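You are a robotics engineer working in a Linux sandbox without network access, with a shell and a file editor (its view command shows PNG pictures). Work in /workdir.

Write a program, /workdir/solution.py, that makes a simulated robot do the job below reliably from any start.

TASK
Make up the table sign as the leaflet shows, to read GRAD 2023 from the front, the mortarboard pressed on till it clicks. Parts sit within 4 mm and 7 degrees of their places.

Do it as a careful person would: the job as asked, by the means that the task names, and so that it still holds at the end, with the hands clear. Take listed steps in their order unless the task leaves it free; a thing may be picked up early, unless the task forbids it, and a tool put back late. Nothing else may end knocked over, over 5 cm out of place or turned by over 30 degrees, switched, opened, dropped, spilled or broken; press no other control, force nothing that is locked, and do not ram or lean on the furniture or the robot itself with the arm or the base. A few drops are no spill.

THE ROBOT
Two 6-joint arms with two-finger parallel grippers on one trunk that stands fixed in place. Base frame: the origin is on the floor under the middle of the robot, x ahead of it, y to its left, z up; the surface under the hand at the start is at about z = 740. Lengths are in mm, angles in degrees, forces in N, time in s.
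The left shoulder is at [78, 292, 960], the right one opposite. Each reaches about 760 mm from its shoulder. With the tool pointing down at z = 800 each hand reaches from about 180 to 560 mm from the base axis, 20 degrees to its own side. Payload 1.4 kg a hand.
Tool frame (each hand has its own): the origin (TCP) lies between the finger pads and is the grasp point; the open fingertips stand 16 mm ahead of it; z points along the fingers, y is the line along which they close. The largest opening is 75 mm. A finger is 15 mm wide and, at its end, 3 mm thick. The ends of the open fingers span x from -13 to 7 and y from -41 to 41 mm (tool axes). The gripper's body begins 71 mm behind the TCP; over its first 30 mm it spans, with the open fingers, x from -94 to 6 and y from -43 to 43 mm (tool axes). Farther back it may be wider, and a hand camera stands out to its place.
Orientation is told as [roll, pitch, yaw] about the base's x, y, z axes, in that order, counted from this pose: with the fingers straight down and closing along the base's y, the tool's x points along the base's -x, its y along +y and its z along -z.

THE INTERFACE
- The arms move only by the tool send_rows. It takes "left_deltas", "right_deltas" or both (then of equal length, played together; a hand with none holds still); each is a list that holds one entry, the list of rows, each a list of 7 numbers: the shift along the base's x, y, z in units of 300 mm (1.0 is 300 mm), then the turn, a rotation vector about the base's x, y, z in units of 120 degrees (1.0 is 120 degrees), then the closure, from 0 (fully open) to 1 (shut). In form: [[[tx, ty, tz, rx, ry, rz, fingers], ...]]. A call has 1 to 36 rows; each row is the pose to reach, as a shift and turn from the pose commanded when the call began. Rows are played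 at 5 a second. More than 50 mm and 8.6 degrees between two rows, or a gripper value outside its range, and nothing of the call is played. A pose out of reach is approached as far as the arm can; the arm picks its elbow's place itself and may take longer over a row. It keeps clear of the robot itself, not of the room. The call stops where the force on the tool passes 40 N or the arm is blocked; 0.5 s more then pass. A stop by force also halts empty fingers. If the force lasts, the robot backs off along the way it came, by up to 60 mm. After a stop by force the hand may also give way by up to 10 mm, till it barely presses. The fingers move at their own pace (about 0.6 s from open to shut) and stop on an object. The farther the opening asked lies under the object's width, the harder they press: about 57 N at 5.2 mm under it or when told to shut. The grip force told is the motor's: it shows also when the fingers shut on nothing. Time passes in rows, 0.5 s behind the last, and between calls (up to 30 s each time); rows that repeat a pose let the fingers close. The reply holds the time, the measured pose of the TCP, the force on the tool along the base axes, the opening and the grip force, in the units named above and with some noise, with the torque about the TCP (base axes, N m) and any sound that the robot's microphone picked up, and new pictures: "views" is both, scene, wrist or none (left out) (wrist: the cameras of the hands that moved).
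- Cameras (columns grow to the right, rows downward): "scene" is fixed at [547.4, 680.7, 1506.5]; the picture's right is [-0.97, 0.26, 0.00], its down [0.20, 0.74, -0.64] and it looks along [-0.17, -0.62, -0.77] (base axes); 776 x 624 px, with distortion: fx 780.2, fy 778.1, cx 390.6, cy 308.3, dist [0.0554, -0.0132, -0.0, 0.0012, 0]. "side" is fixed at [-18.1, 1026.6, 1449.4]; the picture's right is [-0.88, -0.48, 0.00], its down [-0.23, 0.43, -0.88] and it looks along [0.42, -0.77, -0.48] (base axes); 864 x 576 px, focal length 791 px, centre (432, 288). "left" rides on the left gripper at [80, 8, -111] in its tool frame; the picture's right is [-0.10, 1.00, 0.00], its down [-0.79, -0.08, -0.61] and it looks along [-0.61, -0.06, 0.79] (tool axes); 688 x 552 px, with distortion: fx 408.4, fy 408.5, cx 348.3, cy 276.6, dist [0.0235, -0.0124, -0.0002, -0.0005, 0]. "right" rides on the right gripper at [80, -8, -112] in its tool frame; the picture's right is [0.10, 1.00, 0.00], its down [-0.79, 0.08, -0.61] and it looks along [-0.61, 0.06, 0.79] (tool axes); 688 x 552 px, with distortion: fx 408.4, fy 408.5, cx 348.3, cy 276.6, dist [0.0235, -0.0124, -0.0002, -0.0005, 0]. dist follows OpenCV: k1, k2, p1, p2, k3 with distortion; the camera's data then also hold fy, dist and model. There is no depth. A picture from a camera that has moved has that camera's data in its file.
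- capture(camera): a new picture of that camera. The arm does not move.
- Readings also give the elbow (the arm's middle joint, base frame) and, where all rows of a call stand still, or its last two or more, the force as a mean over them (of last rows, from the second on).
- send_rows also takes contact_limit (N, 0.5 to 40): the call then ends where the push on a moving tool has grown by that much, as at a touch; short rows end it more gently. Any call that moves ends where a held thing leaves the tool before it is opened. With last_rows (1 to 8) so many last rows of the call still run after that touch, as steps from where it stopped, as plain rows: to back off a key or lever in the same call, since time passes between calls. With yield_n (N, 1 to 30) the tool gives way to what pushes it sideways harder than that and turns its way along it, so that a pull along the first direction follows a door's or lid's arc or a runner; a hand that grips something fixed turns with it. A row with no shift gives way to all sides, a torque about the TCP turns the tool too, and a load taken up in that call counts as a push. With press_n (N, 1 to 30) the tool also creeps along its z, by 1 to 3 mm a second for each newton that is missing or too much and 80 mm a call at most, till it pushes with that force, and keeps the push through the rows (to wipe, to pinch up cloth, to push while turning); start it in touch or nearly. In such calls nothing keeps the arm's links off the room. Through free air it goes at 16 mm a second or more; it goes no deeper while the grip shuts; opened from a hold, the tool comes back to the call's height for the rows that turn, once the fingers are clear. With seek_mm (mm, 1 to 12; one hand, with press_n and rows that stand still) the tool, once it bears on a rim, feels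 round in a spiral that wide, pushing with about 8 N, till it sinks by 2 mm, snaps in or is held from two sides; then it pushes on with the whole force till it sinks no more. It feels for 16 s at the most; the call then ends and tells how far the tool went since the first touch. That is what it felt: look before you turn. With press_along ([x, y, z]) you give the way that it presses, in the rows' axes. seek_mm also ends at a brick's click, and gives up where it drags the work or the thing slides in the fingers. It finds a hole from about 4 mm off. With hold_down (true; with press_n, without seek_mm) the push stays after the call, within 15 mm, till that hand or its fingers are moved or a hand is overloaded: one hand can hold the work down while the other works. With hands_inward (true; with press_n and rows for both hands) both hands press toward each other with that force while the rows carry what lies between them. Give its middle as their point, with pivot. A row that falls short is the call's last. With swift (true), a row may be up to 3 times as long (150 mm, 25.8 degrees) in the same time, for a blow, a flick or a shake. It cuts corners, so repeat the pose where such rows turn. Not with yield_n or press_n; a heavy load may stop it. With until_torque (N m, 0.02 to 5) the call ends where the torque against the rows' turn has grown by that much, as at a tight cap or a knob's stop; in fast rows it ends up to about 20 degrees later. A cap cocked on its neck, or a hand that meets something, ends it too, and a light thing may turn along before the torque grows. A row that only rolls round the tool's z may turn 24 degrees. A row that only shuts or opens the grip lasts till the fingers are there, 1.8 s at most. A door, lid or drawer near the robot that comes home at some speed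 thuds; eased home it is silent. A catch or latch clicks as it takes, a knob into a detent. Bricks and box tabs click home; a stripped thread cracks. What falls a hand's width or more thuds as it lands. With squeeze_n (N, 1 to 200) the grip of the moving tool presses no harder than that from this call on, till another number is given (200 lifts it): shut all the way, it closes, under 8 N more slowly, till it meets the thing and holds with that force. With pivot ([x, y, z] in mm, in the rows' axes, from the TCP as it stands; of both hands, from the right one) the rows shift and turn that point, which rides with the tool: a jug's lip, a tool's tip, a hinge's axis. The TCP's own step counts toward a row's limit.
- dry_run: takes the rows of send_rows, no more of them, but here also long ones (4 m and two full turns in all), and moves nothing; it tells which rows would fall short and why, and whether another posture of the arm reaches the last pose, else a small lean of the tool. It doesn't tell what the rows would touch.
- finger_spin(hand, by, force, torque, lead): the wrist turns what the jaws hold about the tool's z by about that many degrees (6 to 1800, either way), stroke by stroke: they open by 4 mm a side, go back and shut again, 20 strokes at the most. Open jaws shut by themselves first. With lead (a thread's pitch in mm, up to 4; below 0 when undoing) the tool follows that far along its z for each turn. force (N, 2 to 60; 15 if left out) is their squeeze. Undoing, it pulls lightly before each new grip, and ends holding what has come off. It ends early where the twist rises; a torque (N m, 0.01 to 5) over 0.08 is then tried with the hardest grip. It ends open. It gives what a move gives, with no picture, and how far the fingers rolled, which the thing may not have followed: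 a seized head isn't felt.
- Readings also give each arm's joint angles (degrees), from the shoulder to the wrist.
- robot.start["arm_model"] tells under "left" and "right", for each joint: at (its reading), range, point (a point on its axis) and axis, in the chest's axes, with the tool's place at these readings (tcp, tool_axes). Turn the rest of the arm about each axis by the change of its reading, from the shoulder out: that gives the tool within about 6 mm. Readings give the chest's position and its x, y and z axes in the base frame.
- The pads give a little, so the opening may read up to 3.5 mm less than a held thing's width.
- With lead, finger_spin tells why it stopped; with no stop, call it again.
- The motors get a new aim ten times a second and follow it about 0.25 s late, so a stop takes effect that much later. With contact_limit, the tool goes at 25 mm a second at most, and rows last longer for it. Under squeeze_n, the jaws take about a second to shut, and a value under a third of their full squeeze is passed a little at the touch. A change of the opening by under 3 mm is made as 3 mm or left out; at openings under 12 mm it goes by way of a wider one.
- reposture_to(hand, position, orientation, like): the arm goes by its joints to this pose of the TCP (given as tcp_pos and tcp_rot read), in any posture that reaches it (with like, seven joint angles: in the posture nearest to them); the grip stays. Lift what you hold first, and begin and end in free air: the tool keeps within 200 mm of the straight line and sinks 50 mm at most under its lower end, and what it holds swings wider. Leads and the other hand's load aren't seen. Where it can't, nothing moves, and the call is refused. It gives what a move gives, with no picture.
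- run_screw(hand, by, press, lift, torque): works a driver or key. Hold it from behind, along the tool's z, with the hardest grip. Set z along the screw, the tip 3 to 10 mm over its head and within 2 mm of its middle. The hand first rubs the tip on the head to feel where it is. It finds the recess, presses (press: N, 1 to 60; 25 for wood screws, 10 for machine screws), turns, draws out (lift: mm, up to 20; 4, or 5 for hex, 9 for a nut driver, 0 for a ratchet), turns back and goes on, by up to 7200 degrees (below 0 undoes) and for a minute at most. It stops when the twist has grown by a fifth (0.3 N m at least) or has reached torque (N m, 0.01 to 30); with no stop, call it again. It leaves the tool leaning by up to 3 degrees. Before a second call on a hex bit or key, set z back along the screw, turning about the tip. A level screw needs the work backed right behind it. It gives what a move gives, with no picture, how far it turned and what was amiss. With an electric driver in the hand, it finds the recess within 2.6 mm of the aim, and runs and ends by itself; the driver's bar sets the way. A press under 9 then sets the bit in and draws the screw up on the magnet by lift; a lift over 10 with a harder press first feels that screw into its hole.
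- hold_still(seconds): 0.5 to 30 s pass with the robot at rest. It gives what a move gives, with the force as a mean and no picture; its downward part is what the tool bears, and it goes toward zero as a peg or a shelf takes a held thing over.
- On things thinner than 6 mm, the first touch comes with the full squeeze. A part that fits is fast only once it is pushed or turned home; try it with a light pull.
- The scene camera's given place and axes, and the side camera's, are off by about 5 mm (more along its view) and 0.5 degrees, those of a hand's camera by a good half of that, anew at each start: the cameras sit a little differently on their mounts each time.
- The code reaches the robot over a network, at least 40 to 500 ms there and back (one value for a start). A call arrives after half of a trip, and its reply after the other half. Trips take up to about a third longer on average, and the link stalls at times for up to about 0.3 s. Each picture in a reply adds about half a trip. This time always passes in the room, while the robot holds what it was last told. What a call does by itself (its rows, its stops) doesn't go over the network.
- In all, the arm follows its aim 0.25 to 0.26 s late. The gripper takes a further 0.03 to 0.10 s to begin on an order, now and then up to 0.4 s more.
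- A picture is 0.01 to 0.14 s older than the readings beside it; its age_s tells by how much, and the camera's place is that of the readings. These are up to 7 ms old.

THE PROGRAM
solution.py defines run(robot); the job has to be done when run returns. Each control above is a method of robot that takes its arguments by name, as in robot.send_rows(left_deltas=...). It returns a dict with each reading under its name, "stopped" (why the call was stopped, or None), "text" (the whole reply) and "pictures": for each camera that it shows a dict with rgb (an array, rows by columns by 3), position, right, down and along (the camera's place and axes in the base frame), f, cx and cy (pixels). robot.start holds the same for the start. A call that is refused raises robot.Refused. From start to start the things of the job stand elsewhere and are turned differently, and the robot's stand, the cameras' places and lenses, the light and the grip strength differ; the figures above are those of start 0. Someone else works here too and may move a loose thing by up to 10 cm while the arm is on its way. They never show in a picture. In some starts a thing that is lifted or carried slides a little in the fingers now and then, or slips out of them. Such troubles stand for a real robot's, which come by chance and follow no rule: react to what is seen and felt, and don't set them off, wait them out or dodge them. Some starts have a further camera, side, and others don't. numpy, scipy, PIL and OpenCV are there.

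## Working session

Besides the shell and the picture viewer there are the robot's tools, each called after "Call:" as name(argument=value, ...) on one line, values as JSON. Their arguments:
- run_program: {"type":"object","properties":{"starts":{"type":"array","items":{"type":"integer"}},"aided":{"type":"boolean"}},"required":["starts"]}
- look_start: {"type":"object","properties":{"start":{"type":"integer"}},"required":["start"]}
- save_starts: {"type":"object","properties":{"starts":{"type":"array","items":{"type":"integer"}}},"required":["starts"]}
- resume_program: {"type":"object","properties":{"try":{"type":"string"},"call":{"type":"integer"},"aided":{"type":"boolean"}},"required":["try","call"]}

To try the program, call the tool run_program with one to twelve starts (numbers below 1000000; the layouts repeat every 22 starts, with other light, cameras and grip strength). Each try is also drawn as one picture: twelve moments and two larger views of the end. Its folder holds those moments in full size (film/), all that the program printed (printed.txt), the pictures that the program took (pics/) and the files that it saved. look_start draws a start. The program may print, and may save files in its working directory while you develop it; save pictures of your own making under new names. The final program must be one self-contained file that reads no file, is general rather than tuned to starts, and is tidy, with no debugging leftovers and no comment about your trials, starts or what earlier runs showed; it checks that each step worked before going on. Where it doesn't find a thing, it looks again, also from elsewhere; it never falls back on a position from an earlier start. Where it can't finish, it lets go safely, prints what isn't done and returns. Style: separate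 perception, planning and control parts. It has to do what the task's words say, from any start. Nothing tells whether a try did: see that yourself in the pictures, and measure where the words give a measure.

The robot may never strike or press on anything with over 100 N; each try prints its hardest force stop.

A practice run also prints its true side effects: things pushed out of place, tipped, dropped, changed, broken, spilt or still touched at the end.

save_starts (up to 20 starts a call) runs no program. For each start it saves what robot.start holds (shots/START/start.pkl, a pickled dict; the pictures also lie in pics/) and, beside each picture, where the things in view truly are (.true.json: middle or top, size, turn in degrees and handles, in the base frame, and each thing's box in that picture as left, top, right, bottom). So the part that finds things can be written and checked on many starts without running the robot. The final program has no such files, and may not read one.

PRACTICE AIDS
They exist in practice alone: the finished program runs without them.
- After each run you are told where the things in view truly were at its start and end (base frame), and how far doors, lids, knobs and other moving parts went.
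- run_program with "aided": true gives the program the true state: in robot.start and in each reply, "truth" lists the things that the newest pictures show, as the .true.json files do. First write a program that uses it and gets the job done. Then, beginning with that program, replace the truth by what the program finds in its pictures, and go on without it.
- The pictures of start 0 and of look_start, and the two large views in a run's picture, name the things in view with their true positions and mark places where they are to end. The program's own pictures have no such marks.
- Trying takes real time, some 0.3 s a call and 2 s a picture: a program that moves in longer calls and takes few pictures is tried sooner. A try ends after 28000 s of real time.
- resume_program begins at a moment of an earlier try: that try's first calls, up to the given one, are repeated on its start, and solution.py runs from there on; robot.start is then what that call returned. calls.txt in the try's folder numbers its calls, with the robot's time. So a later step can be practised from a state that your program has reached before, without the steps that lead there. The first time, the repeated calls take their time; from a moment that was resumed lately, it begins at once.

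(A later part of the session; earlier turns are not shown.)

```bash
cd /workdir; cat src/e_world.py
```

```text
# ======================================================================================
# Perception: where everything is
# ======================================================================================

# Standard deviations of a pose's step: shifts along x, y, z and turns about them.
ON_TABLE = (20, 20, 0.15, 0.1, 0.1, 20)
NUDGED = (2, 2, 0.01, 0.01, 0.01, 2)
ANY_WAY = (5, 5, 5, 6, 6, 6)
IN_SEAT = (0.3, 0.2, 1.5, 1, 1, 1)
WANDER = (0.7, 0.7, 0.7, 0.18, 0.18, 0.18)
FIT_FLOOR = (0.08, 0.08, 0.25, 0.08, 0.08, 0.05)

TABLE_AREA = ((130, -690), (820, 690))
GOOD_FIT, SURE_FIT, GOOD_LIKENESS = 0.55, 0.85, 0.6
VAGUE = 7.0


def variances(deviations):
    return np.diag(np.square(deviations, dtype=float))


class Frame:
    """A camera or a thing: a pose that is known against a parent, or against the base."""

    def __init__(self, parent=None, local=None):
        self.parent, self.local = parent, local

    @property
    def pose(self):
        return self.local if self.parent is None else self.parent.pose @ self.local


class Thing(Frame):
    def __init__(self, kind):
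        super().__init__()
        self.kind, self.shape = kind, shape_of(kind)
        self.colour = {"plinth": NAVY, "cap": BLACK}.get(kind, GOLD if kind.isalpha() else WHITE)
        self.tumbled = False

    @property
    def known(self):
        return self.local is not None and (self.parent is None or isinstance(self.parent, Arm)
                                           or self.parent.known)

    @property
    def middle(self):
        return apply(self.pose, self.shape.centre)


class Estimator:
    """A Kalman filter over poses and over the arms' errors, six numbers to a block."""

    def __init__(self):
        self.blocks = {}
        self.covariance = np.zeros((0, 0))

    def add(self, owner, name, deviations):
        size = len(self.covariance)
        self.blocks[owner, name] = slice(size, size + 6)
        self.covariance = np.pad(self.covariance, (0, 6))
        self.loosen(owner, name, variances(deviations))

    def loosen(self, owner, name, covariance, keep=1.0):
        """Keeps that share of what is known of a block, and adds to its uncertainty."""
        block = self.blocks[owner, name]
        self.covariance[block] *= keep
        self.covariance[:, block] *= keep
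        self.covariance[block, block] += covariance

    def jacobian(self, frame):
        """How a frame's pose in the base depends on the blocks."""
        J = np.zeros((6, len(self.covariance)))
        if isinstance(frame, Arm):
            joints = tool_jacobian(frame.hand, frame.q)
            J[:, self.blocks[frame, "offsets"]] = joints
            J[:, self.blocks[frame, "flex"]] = joints * gravity_levers(frame.hand, frame.q)
            J[:, self.blocks[frame, "base"]] = lever(frame.read[:3, 3] - frame.base[:3, 3])
            J[:, self.blocks[frame, "wander"]] = np.eye(6)
        elif frame.parent is None:
            J[:, self.blocks[frame, "local"]] = np.eye(6)
        else:
            parent = frame.parent.pose
            J = lever(parent[:3, :3] @ frame.local[:3, 3]) @ self.jacobian(frame.parent)
            J[:, self.blocks[frame, "local"]] = in_axes(parent)
        return J

    def relative(self, frame, viewer):
        """A frame's pose in the viewer's frame, and how that depends on the blocks."""
        seen, eye = frame.pose, viewer.pose
        J = self.jacobian(frame) - lever(seen[:3, 3] - eye[:3, 3]) @ self.jacobian(viewer)
        return inverse(eye) @ seen, in_axes(eye).T @ J

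    def predict(self, frame, viewer):
        T, J = self.relative(frame, viewer)
        return T, J @ self.covariance @ J.T + 1e-6 * np.eye(6)

    @staticmethod
    def _softened(fit):
        soften = np.linalg.inv(np.eye(6) + fit.information @ variances(FIT_FLOOR))
        return soften @ fit.information, soften @ fit.gradient

    def surprise(self, frame, viewer, fit):
        """The squared Mahalanobis distance between a fit and what was expected."""
        T, expected = self.predict(frame, viewer)
        H, gradient = self._softened(fit)
        pull = H @ difference(fit.pose, T) + gradient
        return pull @ np.linalg.solve(H @ expected @ H + H + 1e-4 * np.eye(6), pull)

    def absorb(self, frame, viewer, fit):
        H, gradient = self._softened(fit)
        total = np.zeros(len(self.covariance))
        for _ in range(2):
            T, J = self.relative(frame, viewer)
            spread = self.covariance @ J.T
            gain = spread @ np.linalg.inv(np.eye(6) + H @ J @ spread)
            step = gain @ (H @ (difference(fit.pose, T) + J @ total) + gradient) - total
            total += step
            for (owner, name), block in self.blocks.items():
                value = getattr(owner, name)
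                if value is not None and step[block].any():
                    setattr(owner, name,
                            nudged(value, step[block]) if value.ndim == 2 else value + step[block])
        self.covariance -= gain @ H @ spread.T
        self.covariance = (self.covariance + self.covariance.T) / 2


class World:
    """The arms, cameras and things, kept up to date from readings and pictures."""

    def __init__(self, start):
        self.random = np.random.default_rng(0)
        self.filter = Estimator()
        self.arms = {hand: Arm(hand) for hand in HANDS}
        for arm in self.arms.values():
            arm.take(start)
            self.filter.add(arm, "offsets", (1.0, 0.8, 0.8, 1.8, 1.8, 1.8))
            self.filter.add(arm, "flex", (0.01, 0.1, 0.1, 0.2, 0.25, 0.1))
            self.filter.add(arm, "base", (5, 5, 4, 0.5, 0.5, 0.5))
            self.filter.add(arm, "wander", WANDER)
        self.plinth = Thing("plinth")
        self.parts = [Thing(kind) for kind, _ in SEATS]
        self.things = [self.plinth] + self.parts
        for thing in self.things:
            self.filter.add(thing, "local", ON_TABLE)
        self.leaflet = Thing("leaflet")
        self.cameras = {}
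        for name, data in start["pictures"].items():
            self._add_camera(Picture(name, data))

    def _add_camera(self, picture):
        arm = self.arms.get(picture.camera)
        camera = self.cameras[picture.camera] = Frame(arm, picture.told)
        if arm is None:
            self.filter.add(camera, "local", (7, 7, 7, 0.5, 0.5, 0.5))
            return
        camera.local = inverse(arm.read) @ picture.told
        self.filter.add(camera, "local", (3.5, 2.5, 3.5, 0.25, 0.25, 0.25))
        fit = fit_fingers(picture, arm.opening, *self.filter.predict(arm, camera), self.random)
        if fit.score > GOOD_FIT:
            self.filter.absorb(arm, camera, fit)

    def take(self, reply):
        """Takes in the arms' readings; what was learnt of an arm's small errors fades as it moves."""
        for arm in self.arms.values():
            before = arm.q
            arm.take(reply)
            keep = np.exp(-abs(arm.q - before).max() / 25 - 0.01)
            arm.wander = arm.wander * keep
            self.filter.loosen(arm, "wander", (1 - keep ** 2) * variances(WANDER), keep)
            part = self.held(arm.hand)
            if part is not None:
                self.filter.loosen(part, "local", 0.01 * self._stir(part))

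    def put(self, thing, parent, local, deviations):
        """Gives a thing a new pose; the deviations are in its parent's axes."""
        thing.parent, thing.local = parent, local
        self.filter.loosen(thing, "local", variances(deviations), keep=0.0)

    def lose(self, thing):
        thing.tumbled |= thing.parent is not None
        thing.parent = thing.local = None

    def attach(self, part, hand, grasp):
        """A hand has shut on a part, which squares it and centres it between the pads."""
        local = inverse(self.arms[hand].pose) @ part.pose
        local = turn(np.cross(local[:3, :3] @ grasp[:3, 1], Y) / RAD) @ local
        local = shift(y=-(local @ grasp)[1, 3]) @ local
        self.put(part, self.arms[hand], local, (2, 0.4, 2, 0.8, 3, 0.8))

    def held(self, hand):
        return next((part for part in self.parts if part.parent is self.arms[hand]), None)

    def occupant(self, step):
        """The part that sits in the seat of a step as it should, or None."""
        kind, seat = SEATS[step]
        middle = shift(*shape_of(kind).centre)
        return next((part for part in self.parts if part.kind == kind and part.parent is self.plinth
                     and is_near(part.local @ middle, seat @ middle, 3.2, 6.0)), None)

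    def bodies(self, without=()):
        """The shapes and poses of the things whose place is known."""
        return [(thing.shape, thing.pose) for thing in self.things + [self.leaflet]
                if thing.known and thing not in without]

    # ----- Following things from picture to picture

    def develop(self, camera, data):
        picture = Picture(camera, data)
        if camera in HANDS:
            tool = inverse(self.cameras[camera].local)
            picture.hide([apply(tool, points)
                          for points in gripper_screens(camera, self.arms[camera].opening)])
        return picture

    def _screens(self, picture, without=()):
        """What may hide things from the camera, in its frame."""
        bodies = self.bodies(without) + [body for hand, arm in self.arms.items()
                                         if hand != picture.camera for body in arm.bodies()]
        back = inverse(self.cameras[picture.camera].pose)
        return [(shape, back @ T) for shape, T in bodies]

    def share_in_view(self, picture, thing):
        """How much of the side that a thing turns to the camera is in plain view."""
        T = inverse(self.cameras[picture.camera].pose) @ thing.pose
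        points, normals = (part[::len(part) // 150] for part in thing.shape.surface)
        points = apply(T, points)
        points = points[((normals @ T[:3, :3].T) * points).sum(1) < 0]
        shown = points[picture.shows(points)]
        return np.sum(~hidden(shown, self._screens(picture, [thing]), 1.0)) / max(len(points), 1)

    def observe(self, picture, first=()):
        """Brings the world up to date with a picture, and tells how well each thing in it fits."""
        scores = {}
        in_view = [thing for thing in self.things if thing.known]
        # Things in full view go first: a piece of a thing is easily taken for another piece.
        in_view.sort(key=lambda thing: thing not in first and self.share_in_view(picture, thing) < 0.8)
        for thing in dict.fromkeys([*first, *in_view]):
            share = self.share_in_view(picture, thing) if thing.known else 0
            least = 0.12 if thing in first or thing is self.plinth else 0.5
            if share < least or (share < 0.8 and thing not in first and self._is_vague(picture, thing)):
                continue
            score = self._refit(picture, thing, persist=thing in first)
            if score:
                scores[thing] = score
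                if thing.kind == "cap":
                    self._find_tassel(picture, thing)
            elif share > 0.6 and thing.parent in (None, *scores) and self._is_gone(picture, thing):
                self.lose(thing)
        self.search(picture)
        return scores

    def _is_vague(self, picture, thing):
        covariance = self.filter.predict(thing, self.cameras[picture.camera])[1]
        return covariance[0, 0] + covariance[1, 1] > VAGUE ** 2

    def _look_for(self, picture, thing, within):
        """How like a thing the picture is near its place, and where it shows the thing's middle."""
        back = inverse(self.cameras[picture.camera].pose)
        shape = thing.shape
        patch = Patch(picture, apply(back, thing.middle), shape.radius + within, shape.grain,
                      back[:3, 2], self._screens(picture, [thing]))
        likeness, found = patch.match(shape, back @ thing.pose)
        return likeness, found - patch.centre, patch.axes[:, :2]

    def _is_gone(self, picture, thing):
        likeness, offset, _ = self._look_for(picture, thing, 10)
        return likeness < GOOD_LIKENESS - 0.1 or np.linalg.norm(offset) > 12

    def _narrowed(self, picture, thing, T, covariance):
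        """A vague pose and its covariance, once the thing's look has been matched in the picture."""
        likeness, offset, axes = self._look_for(picture, thing, 45)
        if likeness < GOOD_LIKENESS:
            return T, covariance
        H = axes.T @ lever(T[:3, :3] @ thing.shape.centre)[:3]
        gain = covariance @ H.T @ np.linalg.inv(H @ covariance @ H.T + thing.shape.grain ** 2 * np.eye(2))
        return nudged(T, gain @ axes.T @ offset), covariance - gain @ H @ covariance

    def _find_tassel(self, picture, cap):
        """Turns the square cap by quarters till its cord lies where the picture shows it."""
        T = inverse(self.cameras[picture.camera].pose) @ cap.pose
        cord = lattice((-1.5, -25, BOARD_TOP + 0.5), (1.5, -9, BOARD_TOP + 0.5), 0.75)
        cords = apply(T @ rot_z([0, 90, 180, 270]), cord)
        points = cords.reshape(-1, 3)
        shown = picture.shows(points) & ~hidden(points, self._screens(picture, [cap]), 1.0)
        yellow = picture.tones_at(cords, 0.5)[..., 1] * shown.reshape(4, -1)
        yellow = np.percentile(yellow, 80, axis=1)
        if T[:3, 2] @ T[:3, 3] < 0 and yellow.max() > np.sort(yellow)[-2] + 0.2:
            cap.local = cap.local @ rot_z(90 * yellow.argmax())

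    def _stir(self, thing):
        """How a thing may have been nudged or have slid, in its parent's axes."""
        if thing.parent is self.plinth:
            return variances((0.4, 0.3, 2.5, 1.2, 1.2, 0.8))
        if thing.parent is not None:
            return variances((2.5, 0.2, 2.5, 0.5, 5, 0.5))
        return variances(NUDGED if lies_flat(thing) else ANY_WAY)

    def _refit(self, picture, thing, persist):
        """Fits a thing near its pose, farther off only if need be, and gives the fit's score."""
        camera = self.cameras[picture.camera]
        screens = self._screens(picture, [thing])
        T, covariance = self.filter.predict(thing, camera)
        if self._is_vague(picture, thing):
            T, covariance = self._narrowed(picture, thing, T, covariance)
        axes = in_axes(inverse(camera.pose) @ (thing.parent.pose if thing.parent else np.eye(4)))
        stir = self._stir(thing)
        # Seen edge on, a character fits wrong poses nearly as well as its own.
        edge_on = thing.kind in OUTLINES and abs(unit(apply(T, thing.shape.centre)) @ T[:3, 1]) < 0.3
        best = None
        for widen in (0.05,) if edge_on else (0.1, 1, 4, 9) if persist else (0.1, 1):
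            loose = covariance + widen * axes @ stir @ axes.T
            fit = fit_shape(picture, thing.shape, T, loose, screens, self.random)
            if fit is None:
                break
            if best is None or fit.score > best.score + 0.07:
                best = fit
            if best.score > 0.72:
                break
        if best is None or best.score < GOOD_FIT:
            return 0.0
        for _ in range(3):
            if self.filter.surprise(thing, camera, best) < 30:
                break
            if edge_on:
                return 0.0
            self.filter.loosen(thing, "local", stir)
            stir = 4 * stir
        self.filter.absorb(thing, camera, best)
        return best.score

    # ----- Searching for things

    def search(self, picture):
        """Looks in the seats and all over the table for the things whose place isn't known."""
        for step, (kind, seat) in enumerate(SEATS):
            part = next((part for part in self.parts if part.kind == kind and part.tumbled
                         and part.local is None), None)
            if part is not None and self.plinth.known and self.occupant(step) is None:
                self.put(part, self.plinth, seat, IN_SEAT)
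                if self.share_in_view(picture, part) < 0.4 or self._refit(picture, part, False) < 0.65:
                    self.lose(part)
        for colour in (NAVY, GOLD, WHITE, BLACK):
            group = [thing for thing in self.things if thing.colour == colour]
            for spot in self._spots(picture, colour) if any(t.local is None for t in group) else ():
                wanted = [thing for thing in group if thing.local is None]
                if not wanted or any(shape.distance(apply(inverse(T), spot[None]))[0] < 5
                                     for shape, T in self.bodies()):
                    continue
                kind, fit, flat = self.identify(picture, spot, group, wanted)
                thing = next((thing for thing in wanted if thing.kind == kind), None)
                if thing is not None:
                    self._enter(picture, thing, fit, flat)

    def confirm(self, picture, thing):
        """Whether a close picture bears out what a thing is and how it lies; if not, it is put right."""
        group = [one for one in self.things if one.colour == thing.colour]
        kind, fit, flat = self.identify(picture, thing.middle, group, [thing], without=[thing])
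        if kind == thing.kind:
            found = self.cameras[picture.camera].pose @ fit.pose
            if any(is_near(T, thing.pose, 6, 10) for T in found @ thing.shape.symmetries):
                return True
        self.lose(thing)
        loose = [one for one in group if one.kind == kind and one.parent is None]
        if loose:
            self._enter(picture, min(loose, key=lambda one: one.known), fit, flat)
        return False

    def _enter(self, picture, thing, fit, flat):
        camera = self.cameras[picture.camera]
        T = camera.pose @ fit.pose
        if flat:
            self.put(thing, None, laid_flat(thing.shape, T), ON_TABLE)
        else:
            self.put(thing, None, T, (20, 20, 8, 15, 15, 20))
        self.filter.absorb(thing, camera, fit)
        if thing.kind == "cap":
            self._find_tassel(picture, thing)

    def _spots(self, picture, colour):
        """Places on the table where the picture shows unexplained patches of a colour."""
        eye = self.cameras[picture.camera].pose
        step = 6
        xs, ys = (np.arange(low, high, step) for low, high in zip(*TABLE_AREA))
        table = np.stack(np.meshgrid(xs, ys, [TABLE_Z + 1], indexing="ij"), -1)[:, :, 0]
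        points = apply(inverse(eye), table)
        free = picture.shows(points)
        free[free] = ~hidden(points[free], self._screens(picture), 3.0)
        bright, yellow = np.moveaxis(picture.tones_at(points, 3.0), -1, 0)
        plain = free & (abs(bright) < 0.5) & (abs(yellow) < 0.2)
        bright = bright - (ndimage.gaussian_filter(bright * plain, 10)
                           / (ndimage.gaussian_filter(1.0 * plain, 10) + 0.01))
        likely, width, least, height = {
            NAVY: ((yellow < -0.22) & (bright < -0.3), 7, 0.3, 50),
            GOLD: (yellow > 0.4, 3, 0.2, 12),
            WHITE: ((bright > 0.2) & (abs(yellow) < 0.3), 2.5, 0.1, 15),
            BLACK: ((bright < -0.5) & (abs(yellow) < 0.22), 3, 0.4, 18)}[colour]
        density = ndimage.gaussian_filter(1.0 * (likely & free), width)
        peaks = (density == ndimage.maximum_filter(density, int(3 * width))) & (density > least)
        spots = table[peaks][np.argsort(-density[peaks])]
        spots += (eye[:3, 3] - spots) * height / (eye[2, 3] - TABLE_Z)
        return spots[:14]

    def identify(self, picture, spot, group, wanted, without=()):
        """Which kind of the group lies at a spot, with its fit and whether it lies flat."""
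        camera = self.cameras[picture.camera]
        back = inverse(camera.pose)
        screens = self._screens(picture, without)
        first = group[0].shape
        patch = Patch(picture, apply(back, spot), 1.6 * first.radius, first.grain, back[:3, 2],
                      screens)
        tumbled = {thing.kind for thing in wanted if thing.tumbled}
        matches = []
        for kind in dict.fromkeys(thing.kind for thing in group):
            shape = shape_of(kind)
            for rest in shape.rests if kind in tumbled else shape.rests[:1]:
                turns = rot_z(np.arange(0, 360, 12)) @ rest
                tried = [(*patch.match(shape, back @ turned), turned) for turned in turns]
                tried.sort(key=lambda match: -match[0])
                matches += [(*match, kind) for match in tried[:2]]
        matches.sort(key=lambda match: -match[0])
        best = (0, None, None, False)
        for likeness, middle, turned, kind in matches[:4]:
            if likeness < max(GOOD_LIKENESS - 0.15, matches[0][0] - 0.12):
                break
            shape = shape_of(kind)
            ray = apply(camera.pose, middle) - camera.pose[:3, 3]
            height = apply(shape.resting(turned), shape.centre)[2]
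            middle = camera.pose[:3, 3] + ray * (height - camera.pose[2, 3]) / ray[2]
            for flat in (True, False) if kind in tumbled else (True,):
                fit = self._fit_new(picture, shape, shape.resting(turned, *middle[:2]), flat, screens)
                if fit is None or fit.score < GOOD_FIT:
                    continue
                likeness = patch.match(shape, fit.pose)[0]
                merit = likeness + 0.5 * fit.score - 0.05 * (not flat)
                if likeness > GOOD_LIKENESS and merit > best[0]:
                    best = (merit, kind, fit, flat)
        return best[1:]

    def _fit_new(self, picture, shape, T, flat, screens):
        camera = self.cameras[picture.camera]
        eye = camera.pose
        middle = apply(T, shape.centre)
        J = lever(middle - eye[:3, 3]) @ self.filter.jacobian(camera)
        # The match has fixed the middle on a ray: what the camera's error leaves open is the
        # depth along that ray and the lean.
        error = J @ self.filter.covariance @ J.T
        ray = unit(middle - eye[:3, 3])
        slide = np.diag([0.0, 0, 0, 1, 1, 0])
        slide[:3, 2] = ray / ray[2]
        reach = 1.5 * shape.grain
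        covariance = slide @ error @ slide.T + variances(
            (reach, reach, 0.2, 0.2, 0.2, 5) if flat else (reach, reach, 6, 12, 12, 6))
        axes = in_axes(eye).T @ lever(T[:3, 3] - middle)
        return fit_shape(picture, shape, inverse(eye) @ T, axes @ covariance @ axes.T, screens,
                         self.random)

    def find_leaflet(self, pictures):
        """Places the leaflet where its pale margin stands out best from what lies round it."""
        sides = [((0, -200), (0, 200), (-1, 0)), ((297, -200), (297, 200), (1, 0)),
                 ((10, -210), (287, -210), (0, -1)), ((10, 210), (287, 210), (0, 1))]
        rim = np.vstack([np.linspace(a, b, 12) for a, b, _ in sides])
        outward = np.repeat([normal for _, _, normal in sides], 12, axis=0)

        def contrast(places, gap):
            T = rot_z(places[:, 2]) @ rot_y(30)
            T[:, :3, 3] = np.c_[places[:, :2], np.full(len(places), TABLE_Z)]
            sheets = [np.c_[np.zeros(len(rim)), (rim + sign * gap * outward)[:, ::-1]]
                      for sign in (-1, 1)]
            total = np.zeros(len(places))
            for picture in pictures:
                back = inverse(self.cameras[picture.camera].pose) @ T
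                inner, outer = (apply(back, sheet) for sheet in sheets)
                step = (picture.tones_at(inner, gap) - picture.tones_at(outer, gap)).sum(-1)
                total += (np.clip(step, -0.2, 0.4) * picture.shows(inner) * picture.shows(outer)).sum(1)
            return total

        places = lattice((560, -320, -24), (800, 320, 24), 12)
        for gap in (14, 8, 5):
            merit = contrast(places, gap)
            best = places[np.argsort(-merit)[:12]]
            places = (best[:, None] + lattice((-1, -1, -1), (1, 1, 1), 0.5) * (0.7 * gap, 0.7 * gap,
                                                                               0.4 * gap)).reshape(-1, 3)
        if merit.max() > 6:
            self.leaflet.local = shift(*best[0, :2], TABLE_Z) @ rot_z(best[0, 2])


def nearest_rest(shape, T):
    """The way of resting that a pose is nearest to, and the angle from it."""
    cosines = [rest[2, :3] @ T[2, :3] for rest in shape.rests]
    return shape.rests[np.argmax(cosines)], np.arccos(min(max(cosines), 1.0)) / RAD


def laid_flat(shape, T):
    """The resting pose on the table that is nearest to a pose."""
    rest, _ = nearest_rest(shape, T)
    spin = T[:3, :3] @ rest[:3, :3].T
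    angle = heading((spin[0, 0] + spin[1, 1], spin[1, 0] - spin[0, 1]))
    return shape.resting(rot_z(angle) @ rest, *apply(T, shape.centre)[:2])


def lies_flat(thing):
    return is_near(thing.pose, laid_flat(thing.shape, thing.pose), 2, 2)
```

```bash
cd /workdir; cat src/f_space.py; sed -n 1,120p src/g_plans.py
```

```text
# ======================================================================================
# Planning: room to move
# ======================================================================================

FAR = 60.0
TRANSIT_GAP = 22.0
ARM_BERTH = 18.0
PARKED = np.array([-20.0, -5.0, 100.0, 78.0, 90.0, -20.0])

Load = collections.namedtuple("Load", "shape local")


def block(low, high):
    return Shape(low, high, lambda points: box_distance(points, low, high)), np.eye(4)


# The table, the robot's stand and trunk, and the wall.
FIXTURES = [block((-900, -1500, 0), (1500, 1500, TABLE_Z)),
            block((-900, -560, 0), (170, 560, 880)),
            block((-900, -520, 0), (140, 520, 1020)),
            block((950, -1500, 0), (1500, 1500, 2500))]


def swollen(shape, by):
    return Shape(shape.low - by, shape.high + by, lambda points: shape.distance(points) - by)


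def gaps_to(bodies, points, radii=0.0):
    """For each stack of balls, how far it is from the nearest of the bodies, up to FAR."""
    reach = FAR + np.max(radii)
    radii = np.broadcast_to(radii, points.shape[:-1])
    gaps = np.full(len(points), FAR)
    lows, highs = points.min(1), points.max(1)
    for shape, T in bodies:
        corners = apply(T, shell(shape.low, shape.high, 1e9))
        near = ((lows < corners.max(0) + reach) & (highs > corners.min(0) - reach)).all(1)
        local = apply(inverse(T), points[near])
        gap = box_distance(local, shape.low, shape.high) - radii[near]
        close = gap < FAR / 2
        gap[close] = shape.distance(local[close]) - radii[near][close]
        gaps[near] = np.minimum(gaps[near], gap.min(1))
    return gaps


def gripper_gaps(bodies, tools, opening):
    """The clearance of a gripper at a stack of poses; its rear is given a wider berth."""
    balls = gripper_balls(round(opening))
    berth = 0.03 * np.linalg.norm(balls[:, [0, 2]] - (0, 16), axis=1)
    return gaps_to(bodies, apply(tools, balls[:, :3]), balls[:, 3] + berth)


class Space:
    """The room that an arm has among some bodies, with its opening and what it holds."""

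    def __init__(self, arm, bodies, opening, load=None):
        self.arm, self.bodies, self.opening, self.load = arm, bodies + FIXTURES, opening, load

    def gaps(self, qs):
        """The clearance at each row of joint readings."""
        frames = self.arm.frames(qs)
        elbow, end, wrist = frames[1:4, :, :3, 3]
        links = np.stack([0.5 * elbow + 0.5 * end, 0.25 * elbow + 0.75 * end, end, wrist], 1)
        gaps = np.minimum(gripper_gaps(self.bodies, frames[-1], self.opening),
                          gaps_to(self.bodies, links, 55.0))
        if self.load is not None:
            hull = apply(frames[-1] @ self.load.local, self.load.shape.hull)
            gaps = np.minimum(gaps, gaps_to(self.bodies, hull))
        return gaps

    def raised(self, q):
        """Readings that hold the tool higher than q does, and nearer the shoulder."""
        T = self.arm.frames(q)[-1]
        inward = unit((60, 300 * side_of(self.arm.hand), T[2, 3]) - T[:3, 3])
        moves = [shift(*(up * Z + back * inward)) @ T
                 for up, back in ((50, 0), (110, 0), (110, 60), (180, 60), (0, 80))]
        qs = self.arm.angles(np.array(moves + [T @ shift(z=-70)]))
        return list(qs[joint_room(qs) > 2])

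    def route(self, goal, random):
        """Joint readings to pass, in straight legs, from here to the goal; None if barred."""
        start = self.arm.q
        ends = np.array([start, goal])
        end_gaps = self.gaps(ends)
        end_points = self.arm.frames(ends)[-1][:, :3, 3]

        def is_free(a, b):
            qs = np.linspace(a, b, int(abs(b - a).max() / 2.5) + 2)
            away = np.linalg.norm(self.arm.frames(qs)[-1][:, None, :3, 3] - end_points, axis=-1)
            needed = np.minimum(TRANSIT_GAP, (0.8 * end_gaps - 1 + 0.25 * away).min(1))
            return np.all(self.gaps(qs) >= needed)

        vias = self.raised(start) + self.raised(goal) + self.raised((start + goal) / 2) + [PARKED]
        for extra in (0, 25, 60):
            drawn = (random.uniform(np.minimum(start, goal) - 25, np.maximum(start, goal) + 25,
                                    (4 * extra + 1, 6)))
            drawn = drawn[(joint_room(drawn) > 5) & (self.gaps(drawn) > TRANSIT_GAP)][:extra]
            route = shortest_route([start, goal] + vias + list(drawn), is_free)
            if route is not None:
                return route
        return None


def shortest_route(nodes, is_free):
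    """The shortest way from the first node to the second, testing legs only as they are needed."""
    nodes = np.array(nodes)
    lengths = np.linalg.norm((nodes[:, None] - nodes) * (1, 1, 1, 0.6, 0.6, 0.3), axis=-1) + 10
    tested = set()
    for _ in range(150):
        before = csgraph.dijkstra(lengths, indices=0, return_predecessors=True)[1]
        if before[1] < 0:
            break
        chain = [1]
        while chain[0] != 0:
            chain.insert(0, before[chain[0]])
        for leg in set(zip(chain, chain[1:])) - tested:
            if not is_free(*nodes[list(leg)]):
                lengths[leg] = lengths[leg[::-1]] = 0
                break
            tested.add(leg)
        else:
            return nodes[chain[1:]]
    return None


# ======================================================================================
# Planning: ways to take hold
# ======================================================================================

TIP_HEIGHT = 3.0

# The tool's pose in the thing's frame, the width that it grips, the opening with which it comes
# and goes, and a cost.
Grasp = collections.namedtuple("Grasp", "local width opening cost")


def jaws(point, closing, outward, width, gapes, cost=0.0, pad=9.0):
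    """The grasps, either way round, that pinch a point from the outward side."""
    return [Grasp(pose(np.c_[np.cross(outward, y), y, -outward], point + pad * outward), width,
                  min(width + gape, FULL_OPENING), cost + 3.0 * i)
            for y in (closing, -closing) for i, gape in enumerate(gapes)]


def leaning(axis, toward, angle):
    return axis * np.cos(angle * RAD) + toward * np.sin(angle * RAD)


@functools.lru_cache(None)
def seating_grasps(kind):
    """The grasps with which a part can be set in its seat."""
    if kind == "cap":
        middle = Z * (BOARD_LOW + BOARD_TOP) / 2
        return [grasp for lean in range(-50, 51, 10) for grasp in
                jaws(middle, X, leaning(Z, Y, lean), 2 * BOARD, (21, 10), abs(lean) / 8, pad=5.0)]
    top = Z * (shape_of(kind).high[2] - 9)
    return [grasp for lean in range(-40, 41, 10) for grasp in
            jaws(top, Y, leaning(Z, X, lean), 2 * HALF_THICKNESS, (14,), abs(lean) / 5, pad=0.0)]


@functools.lru_cache(None)
def picking_grasps(kind):
    """The grasps with which a part can be taken from the table, however it rests."""
    grasps = list(seating_grasps(kind))
    if kind == "cap":
        for angle, lean in itertools.product((-50, 50), range(-40, 41, 20)):
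            closing = leaning(X, Y, angle)
            outward = leaning(-Z, np.cross(Z, closing), lean)
            grasps += jaws(Z * 2.5, closing, outward, 2 * CROWN, (20,), 5.0)
        return grasps
    half, _, height = shape_of(kind).high
    for face, lean in itertools.product((-Y, Y), range(-50, 51, 10)):
        depth = TIP_HEIGHT - HALF_THICKNESS + 7 * (np.cos(lean * RAD) + abs(np.sin(lean * RAD)))
        for z, cost in ((FOOT / 2 + 1, 0.0), (height - 0.75 * half, 6.0)):
            grasps += jaws(z * Z + depth * face, X, leaning(face, -Z, lean), 2 * half, (22, 10),
                           cost + abs(lean - 20) / 15)
    for angle in range(50, 311, 20):
        foot = np.array([(half - 10) * np.sin(angle * RAD), 0, FOOT / 2 + 1])
        grasps += jaws(foot, Y, leaning(Z, X, angle), 2 * HALF_THICKNESS, (20,), 3.0, pad=5.0)
    return grasps


@functools.lru_cache(None)
def sliding_grasps():
    """The grasps by which the plinth is slid: across its upper tier, or between two slots."""
    grasps = []
    for lean in range(-45, 46, 15):
        for x in range(-120, 121, 40):
            grasps += jaws(np.array([x, 30, UPPER_TIER - 14]), Y, leaning(Z, X, lean), 60.0, (15,),
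                           abs(x) / 20)
        for x in (-66, 0, 66) if abs(lean) >= 30 else ():
            grasps += jaws(np.array([x, 30, UPPER_TIER + 3.5]), X, leaning(Z, Y, lean), 13.4, (24,),
                           6 + abs(x) / 10)
    return grasps


# ======================================================================================
# Planning: the moves of the job
# ======================================================================================

HOVER = 55.0
LEAST_ROOM = 4.0
LEAST_GAP = 1.5
STAND_OFF = 50.0
DROP = 2.0

Reach = collections.namedtuple("Reach", "merit hand grasp")
Handover = collections.namedtuple("Handover", "merit q grasp")
Place = collections.namedtuple("Place", "merit pose leads_on")
Slide = collections.namedtuple("Slide", "merit reach goal in_the_way")


def best_first(options):
    return sorted(options, key=lambda option: -option.merit)


def nominal_room(hand, tools):
    return joint_room(joint_angles(hand, tools))


def reach_merits(room, cost):
    return np.where(room > LEAST_ROOM, np.minimum(room, 20) - cost, -np.inf)


def sign_at(T, steps):
    """The bodies of the plinth at a pose, with the parts of so many steps in their seats."""
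    return [(shape_of("plinth"), T)] + [(shape_of(kind), T @ seat) for kind, seat in SEATS[:steps]]


def sweep(start, goal):
    """The poses through which the plinth passes on its way to a goal."""
    distance, angle = apart(goal, start)
    shares = np.linspace(0, 1, int(max(distance / 20, angle / 6)) + 2)
    return np.array([between(start, goal, share) for share in shares])


def grasp_gaps(bodies, T, grasps):
    """The clearance of each grasp on a thing at T, as the hand comes down on it."""
    gaps = np.zeros(len(grasps))
    for opening in {grasp.opening for grasp in grasps}:
        which = [i for i, grasp in enumerate(grasps) if grasp.opening == opening]
        tools = np.array([shift(z=z) @ T @ grasps[i].local for i in which for z in (0, 18, 45)])
        gaps[which] = gripper_gaps(bodies, tools, opening).reshape(-1, 3).min(1)
    return gaps


@functools.lru_cache(None)
def free_seating_grasps(step):
    """The seating grasps for a step that keep clear of the sign as it stands by then."""
    kind, seat = SEATS[step]
    grasps = seating_grasps(kind)
    gaps = grasp_gaps(sign_at(np.eye(4), step), seat, grasps)
    return [grasp for grasp, gap in zip(grasps, gaps) if gap > 3]


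@functools.lru_cache(None)
def meeting_poses(hand):
    """Easy poses of a tool in the room between the arms, with their joint readings."""
    random = np.random.default_rng(1)
    tools = np.tile(np.eye(4), (80000, 1, 1))
    tools[:, :3, :3] = Rotation.from_quat(random.standard_normal((len(tools), 4))).as_matrix()
    tools[:, :3, 3] = random.uniform((260, -300, 820), (580, 300, 980), (len(tools), 3))
    qs = joint_angles(hand, tools)
    easy = (joint_room(qs) > 12) & (tools[:, 2, 2] < 0.1)
    return tools[easy], qs[easy]


class Planner:
    """Chooses grasps, handovers, places and viewpoints for the world as it is believed to be."""

    def __init__(self, world):
        self.world, self.arms, self.random = world, world.arms, np.random.default_rng(2)

    def load(self, hand):
        part = self.world.held(hand)
        return part and Load(part.shape, part.local)

    def space(self, hand, opening):
        """The room that a hand has now, the other arm included."""
        bodies = self.world.bodies([self.world.held(hand)]) + [
            (swollen(shape, ARM_BERTH), T) for shape, T in self.arms[other(hand)].bodies()]
        return Space(self.arms[hand], bodies, opening, self.load(hand))

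    def route(self, hand, q, opening):
        if not joint_room(q) > 0:
            return None
        return self.space(hand, opening).route(q, self.random)

    # ----- Grasps

    def reaches(self, shape, T, grasps, bodies, hands=HANDS):
        """The ways, best first, in which a hand can come down on a thing at T among some bodies."""
        tools = T @ np.array([grasp.local for grasp in grasps])
        found = []
        for hand in hands:
            room = np.minimum(*(joint_room(self.arms[hand].angles(shift(z=z) @ tools))
                                for z in (0, HOVER)))
            found += [Reach(merit, hand, grasp) for grasp, merit
                      in zip(grasps, reach_merits(room, [grasp.cost for grasp in grasps]))
                      if merit > -np.inf]
        gaps = grasp_gaps([(shape, T)] + FIXTURES, T, [reach.grasp for reach in found])
        found = [reach for reach, gap in zip(found, gaps) if gap > LEAST_GAP]
        gaps = grasp_gaps(bodies, T, [reach.grasp for reach in found])
        return best_first(reach._replace(merit=reach.merit + min(gap, 10))
                          for reach, gap in zip(found, gaps) if gap > LEAST_GAP)

    def picks(self, part):
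        return self.reaches(part.shape, part.pose, picking_grasps(part.kind),
                            self.world.bodies([part]))

    def still_free(self, thing, planned, reach):
        """Whether a reach that was planned for a thing at one pose does for it as it lies now."""
        return (thing.known and is_near(thing.pose, planned, 25, 15)
                and bool(self.reaches(thing.shape, thing.pose, [reach.grasp],
```

```bash
cd /workdir; sed -n 121,400p src/g_plans.py
```

```text
                                      self.world.bodies([thing]), [reach.hand])))

    def can_seat(self, step, hand, grasp):
        """Whether a hand can set the part that it holds in its seat without a new grasp."""
        closing = X if SEATS[step][0] == "cap" else Y
        return (abs(grasp.local[:3, 1] @ closing) > 0.9
                and bool(self.seatings(step, self.world.plinth.pose, [grasp], [hand])))

    def seatings(self, step, plinth, grasps=None, hands=HANDS):
        """The ways to set the part of a step in its seat, with the plinth at a pose."""
        kind, seat = SEATS[step]
        bodies = sign_at(plinth, step) + self.world.bodies(self.world.things)
        return self.reaches(shape_of(kind), plinth @ seat, grasps or free_seating_grasps(step),
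                            bodies, hands)

    @staticmethod
    def deliveries(kind, picks, seatings):
        """The picks, best first, that lead to a seating at once or by way of the other hand."""
        found = []
        for pick in picks:
            direct = [seating.merit + 10 for seating in seatings
                      if seating.hand == pick.hand and seating.grasp is pick.grasp]
            far_from_top = (pick.grasp.local[2, 2] > 0.3 if kind == "cap" else
                            apply(pick.grasp.local, 9 * Z)[2] < 2 * FOOT)
            passed = [seating.merit for seating in seatings
                      if seating.hand != pick.hand and far_from_top]
            if direct + passed:
                found.append(pick._replace(merit=pick.merit + max(direct + passed)))
        return best_first(found)

    def delivery(self, part, step):
        """The best pick from which a part gets to its seat, or None."""
        seatings = self.seatings(step, self.world.plinth.pose)
        found = []
        for pick in self.deliveries(part.kind, self.picks(part), seatings)[:16]:
            if any(s.hand == pick.hand and s.grasp is pick.grasp for s in seatings):
                return pick
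            handover = self.handover(part, pick.hand, pick.grasp, seatings)
            if handover is not None:
                found.append(pick._replace(merit=pick.merit + handover.merit))
            if len(found) == 5:
                break
        return max(found, key=lambda pick: pick.merit, default=None)

    # ----- Passing a part from hand to hand

    def handover(self, part, giver, held, seatings):
        """The best way for the other hand to take a part over with a seating grasp, or None."""
        taker = other(giver)
        bodies = self.world.bodies([part])
        tools, qs = meeting_poses(giver)
        poses = tools @ inverse(held.local)
        middles = apply(poses, part.shape.centre[None])
        below = middles * (1, 1, 0) + (TABLE_Z + 20) * Z
        large = self.world.bodies(self.world.parts) + FIXTURES[1:]
        safety = 0.2 * gaps_to(large, below, 40.0) - 0.04 * (middles[:, 0, 2] - TABLE_Z)
        found = []
        for seating in [seating for seating in seatings if seating.hand == taker][:5]:
            grasp = seating.grasp
            way_in = np.array([grasp.local @ shift(z=-back) for back in (0, 15, 30, STAND_OFF)])
            if gripper_gaps([(gripper_shape(held.opening), held.local)], way_in,
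                            grasp.opening).min() < 8:
                continue
            taking = joint_angles(taker, poses @ grasp.local)
            room = np.minimum(joint_room(qs), joint_room(taking))
            travel = abs(qs - PARKED).sum(1) + abs(np.nan_to_num(taking) - PARKED).sum(1)
            merits = np.minimum(room, 25) + safety - 0.01 * travel + seating.merit
            order = np.argsort(-np.where(room > 10, merits, -np.inf))[:min(60, np.sum(room > 10))]
            for chunk in np.array_split(order, 4) if len(order) >= 4 else ():
                i = next((i for i in chunk[self._can_meet(
                    giver, tools[chunk], held, poses[chunk] @ grasp.local, grasp, bodies)]), None)
                if i is not None:
                    found.append(Handover(merits[i], self.arms[giver].angles(tools[i]), grasp))
                    break
        return max(found, key=lambda handover: handover.merit, default=None)

    def _can_meet(self, giver, giving, held, taking, grasp, bodies):
        """Which pairs of tool poses leave both hands room to come and go."""
        free = np.ones(len(giving), bool)
        for hand, tools, opening in ((giver, giving, held.opening),
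                                     (other(giver), taking, grasp.opening)):
            for back in (0, STAND_OFF):
                qs = self.arms[hand].angles(tools @ shift(z=-back))
                free &= joint_room(qs) > 6
                if free.any():
                    free[free] = Space(self.arms[hand], bodies, opening).gaps(qs[free]) > 25
        return free

    # ----- Setting a part down in a better place

    def resting_place(self, part, step, hand, grasp, slide=None):
        """The best place to lay a part that is held with this grasp, or None."""
        plinth = self.world.plinth.pose
        way = sweep(plinth, slide.goal) if slide else [plinth]
        loose = self.world.bodies([part, self.world.plinth])
        taken = loose + [(self.world.plinth.shape, T) for T in way] + FIXTURES[1:]
        spots = lattice((250, -450, 0), (610, 450, 0), 30)
        free = gaps_to(taken, spots[:, None] + (TABLE_Z + 8) * Z, part.shape.radius)
        spots, free = spots[free > 12], free[free > 12]
        turns = np.array([part.shape.resting(rot_z(angle) @ rest) for rest in part.shape.rests
                          if (rest @ grasp.local)[2, 2] < -0.5 for angle in range(0, 360, 20)])
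        if not len(turns):
            return None
        poses = np.tile(turns, (len(spots), 1, 1))
        poses[:, :3, 3] += np.repeat(spots, len(turns), axis=0)
        room = np.minimum(*(nominal_room(hand, shift(z=z) @ poses @ grasp.local) for z in (0, HOVER)))
        merits = (reach_merits(room - 4, 0) + 0.2 * np.repeat(np.minimum(free, 40), len(turns))
                  - 0.01 * np.linalg.norm(poses[:, :3, 3] - part.pose[:3, 3], axis=1)
                  - 0.5 * apply(poses, part.shape.centre[None])[:, 0, 2] + 0.5 * TABLE_Z)
        poses, merits = poses[merits > -np.inf], merits[merits > -np.inf]

        seatings = self.seatings(step, way[-1])
        grasps = [g for g in picking_grasps(part.kind) if (turns @ g.local)[:, 2, 2].min() < -0.6]
        onward = self.deliveries(part.kind, [Reach(-g.cost, h, g) for g in grasps for h in HANDS],
                                 seatings)
        merits = merits + np.max([np.full(len(poses), -100.0)] + [pick.merit + reach_merits(
            nominal_room(pick.hand, poses @ pick.grasp.local) - 4, 0) for pick in onward[:40]], 0)
        order = np.argsort(-merits)
        fallback = None
        for i in np.r_[order[:10], order[10:600:10]]:
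            if self.reaches(part.shape, shift(z=DROP) @ poses[i], [grasp], self.world.bodies([part]),
                            [hand]):
                picks = self.reaches(part.shape, poses[i], grasps, loose + sign_at(way[-1], step))
                if self.deliveries(part.kind, picks, seatings):
                    return Place(merits[i], poses[i], True)
                fallback = fallback or Place(merits[i], poses[i], False)
        return fallback

    def relocation(self, part, step, slide=None):
        """The best pick for laying a part in a better place, or None."""
        picks = self.picks(part)
        found = []
        for pick in picks[:3] + picks[3::max(len(picks) // 12, 1)]:
            place = self.resting_place(part, step, pick.hand, pick.grasp, slide)
            if place is not None:
                found.append(pick._replace(merit=pick.merit + place.merit + 100 * place.leads_on))
            if sum(pick.merit > 100 for pick in found) == 3:
                break
        return max(found, key=lambda pick: pick.merit, default=None)

    # ----- Sliding the plinth to where the hands reach all its seats

    @staticmethod
    def seat_merits(poses, step):
        """How well each hand reaches a step's seat, for a stack of poses of the plinth."""
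        merits = {hand: np.full(len(poses), -np.inf) for hand in HANDS}
        for grasp in free_seating_grasps(step):
            tools = poses @ SEATS[step][1] @ grasp.local
            cramped = tools[:, 0, 3] < 340
            cramped[cramped] = gripper_gaps(FIXTURES[1:], tools[cramped], grasp.opening) < 12
            for hand in HANDS:
                room = np.minimum(*(nominal_room(hand, shift(z=z) @ tools) for z in (0, HOVER)))
                merits[hand] = np.maximum(merits[hand], reach_merits(room - 3 - 90 * cramped,
                                                                     2 * grasp.cost))
        return merits

    def seats_in_reach(self, steps, plinth):
        return all(max(self.seat_merits(plinth[None], step).values()) > 0
                   and self.seatings(step, plinth) for step in steps)

    def slide(self, parts):
        """The best move of the plinth, given the parts that are left by step, or None."""
        plinth, leaflet = self.world.plinth, self.world.bodies(self.world.things)
        now = plinth.pose
        places = lattice((330, -100, -60), (470, 100, 60), 20)
        goals = rot_z(places[:, 2] + heading(now[:, 0]))
        goals[:, :3, 3] = np.c_[places[:, :2], np.full(len(places), now[2, 3])]
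        merits = -0.02 * np.linalg.norm(goals[:, :3, 3] - now[:3, 3], axis=1) - 0.06 * abs(places[:, 2])
        merits -= 100 * (gaps_to(FIXTURES[1:] + leaflet, apply(goals, plinth.shape.hull)) < 30)
        picks = {step: self.reaches(part.shape, part.pose, picking_grasps(part.kind), leaflet)
                 for step, part in parts.items() if part.known}
        for step in parts:
            by_hand = self.seat_merits(goals, step)
            either = np.maximum(*by_hand.values())
            takers = {other(pick.hand) for pick in picks.get(step, ()) if pick.merit > 15}
            merits = merits + 0.4 * np.max([either - 12] + [by_hand[hand] for hand in takers], 0)

        reaches = self.reaches(plinth.shape, now, sliding_grasps(), self.world.bodies([plinth]))
        holds = np.array([reach.merit + reach_merits(nominal_room(
            reach.hand, goals @ reach.grasp.local) - 4, 0) for reach in reaches]).reshape(-1, len(goals))
        merits += 0.3 * (holds.max(0, initial=-np.inf) - 45)
        found = []
        for i in np.argsort(-merits)[:min(np.sum(merits > -50), 150)]:
            if found and merits[i] < found[0].merit:
                break
            way, reach = sweep(now, goals[i]), reaches[holds[:, i].argmax()]
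            if self._can_slide(reach, way):
                in_the_way = [step for step in picks
                              if self._in_the_way(parts[step], step, picks[step], way)]
                found = best_first(found + [Slide(merits[i] - 4 * len(in_the_way), reach, goals[i],
                                                  in_the_way)])
        return found[0] if found else None

    def _can_slide(self, reach, way):
        plinth, arm = self.world.plinth, self.arms[reach.hand]
        fixed = self.world.bodies(self.world.things)
        gaps = gaps_to(fixed + FIXTURES[1:], apply(way, plinth.shape.hull))
        qs = arm.angles(way @ reach.grasp.local)
        return (gaps.min() > min(gaps[0] - 1, 25) and joint_room(qs).min() > LEAST_ROOM
                and Space(arm, fixed, reach.grasp.opening).gaps(qs).min() > 25)

    def _in_the_way(self, part, step, picks, way):
        """Whether the plinth would run into a part, or the sign would hem it in."""
        gaps = gaps_to([(self.world.plinth.shape, np.eye(4))],
                       apply(inverse(way) @ part.pose, part.shape.hull))
        grasps = [pick.grasp for pick in picks[:12]]
        return (gaps.min() < min(gaps[0] - 1, 20)
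                or not np.any(grasp_gaps(sign_at(way[-1], step), part.pose, grasps) > 8))

    # ----- Viewpoints

    def viewpoints(self, hand, target, distance, facing=None, watched=None):
        """Joint readings, best first, from which a hand's camera sees a point well.

        With facing, the point lies on a flat thing with that normal, to be seen from either side.
        """
        arm, count = self.arms[hand], 6000
        mount = self.world.cameras[hand].local
        yaw, pitch, roll = self.random.uniform((-150, -30, -50), (150, 65, 50), (count, 3)).T
        tools = rot_z(yaw) @ rot_y(-pitch) @ rot_x(roll) @ DOWN
        spots = self.random.uniform((-0.3, -0.4, 1), (0.3, -0.18, 1), (count, 3))
        depths = self.random.uniform(0.9, 1.9, count)
        spots = apply(mount, spots * distance * depths[:, None])
        tools[:, :3, 3] = target - (tools[:, :3, :3] @ spots[..., None])[..., 0]
        eyes = apply(tools, mount[None, :3, 3])[:, 0]
        sights = unit(eyes - target)
        qs = joint_angles(hand, tools)
        merits = (reach_merits(joint_room(qs) - 4, 12 * depths)
                  - 0.02 * abs(np.nan_to_num(qs) - arm.q).sum(1))
        if facing is None:
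            merits += 20 * np.minimum(sights[:, 2], 0.85)
        else:
            merits += 30 * np.minimum(abs(sights @ facing), 0.75) - 20 * abs(sights[:, 2] - 0.5)
        merits[tools[:, 2, 3] < TABLE_Z + 80] = -np.inf
        order = np.argsort(-merits)[:np.sum(merits > -np.inf)]
        screens = self.world.bodies([watched]) + self.arms[other(hand)].bodies()
        lines = target + np.linspace(0.15, 0.9, 16)[:, None] * (eyes[order] - target)[:, None]
        order = order[gaps_to(screens, lines) > 10]
        space = self.space(hand, FULL_OPENING)
        for first in range(0, len(order), 50):
            qs = arm.angles(tools[order[first:first + 50]])
            qs = qs[joint_room(qs) > LEAST_ROOM]
            yield from qs[space.gaps(qs) > 32] if len(qs) else ()
```

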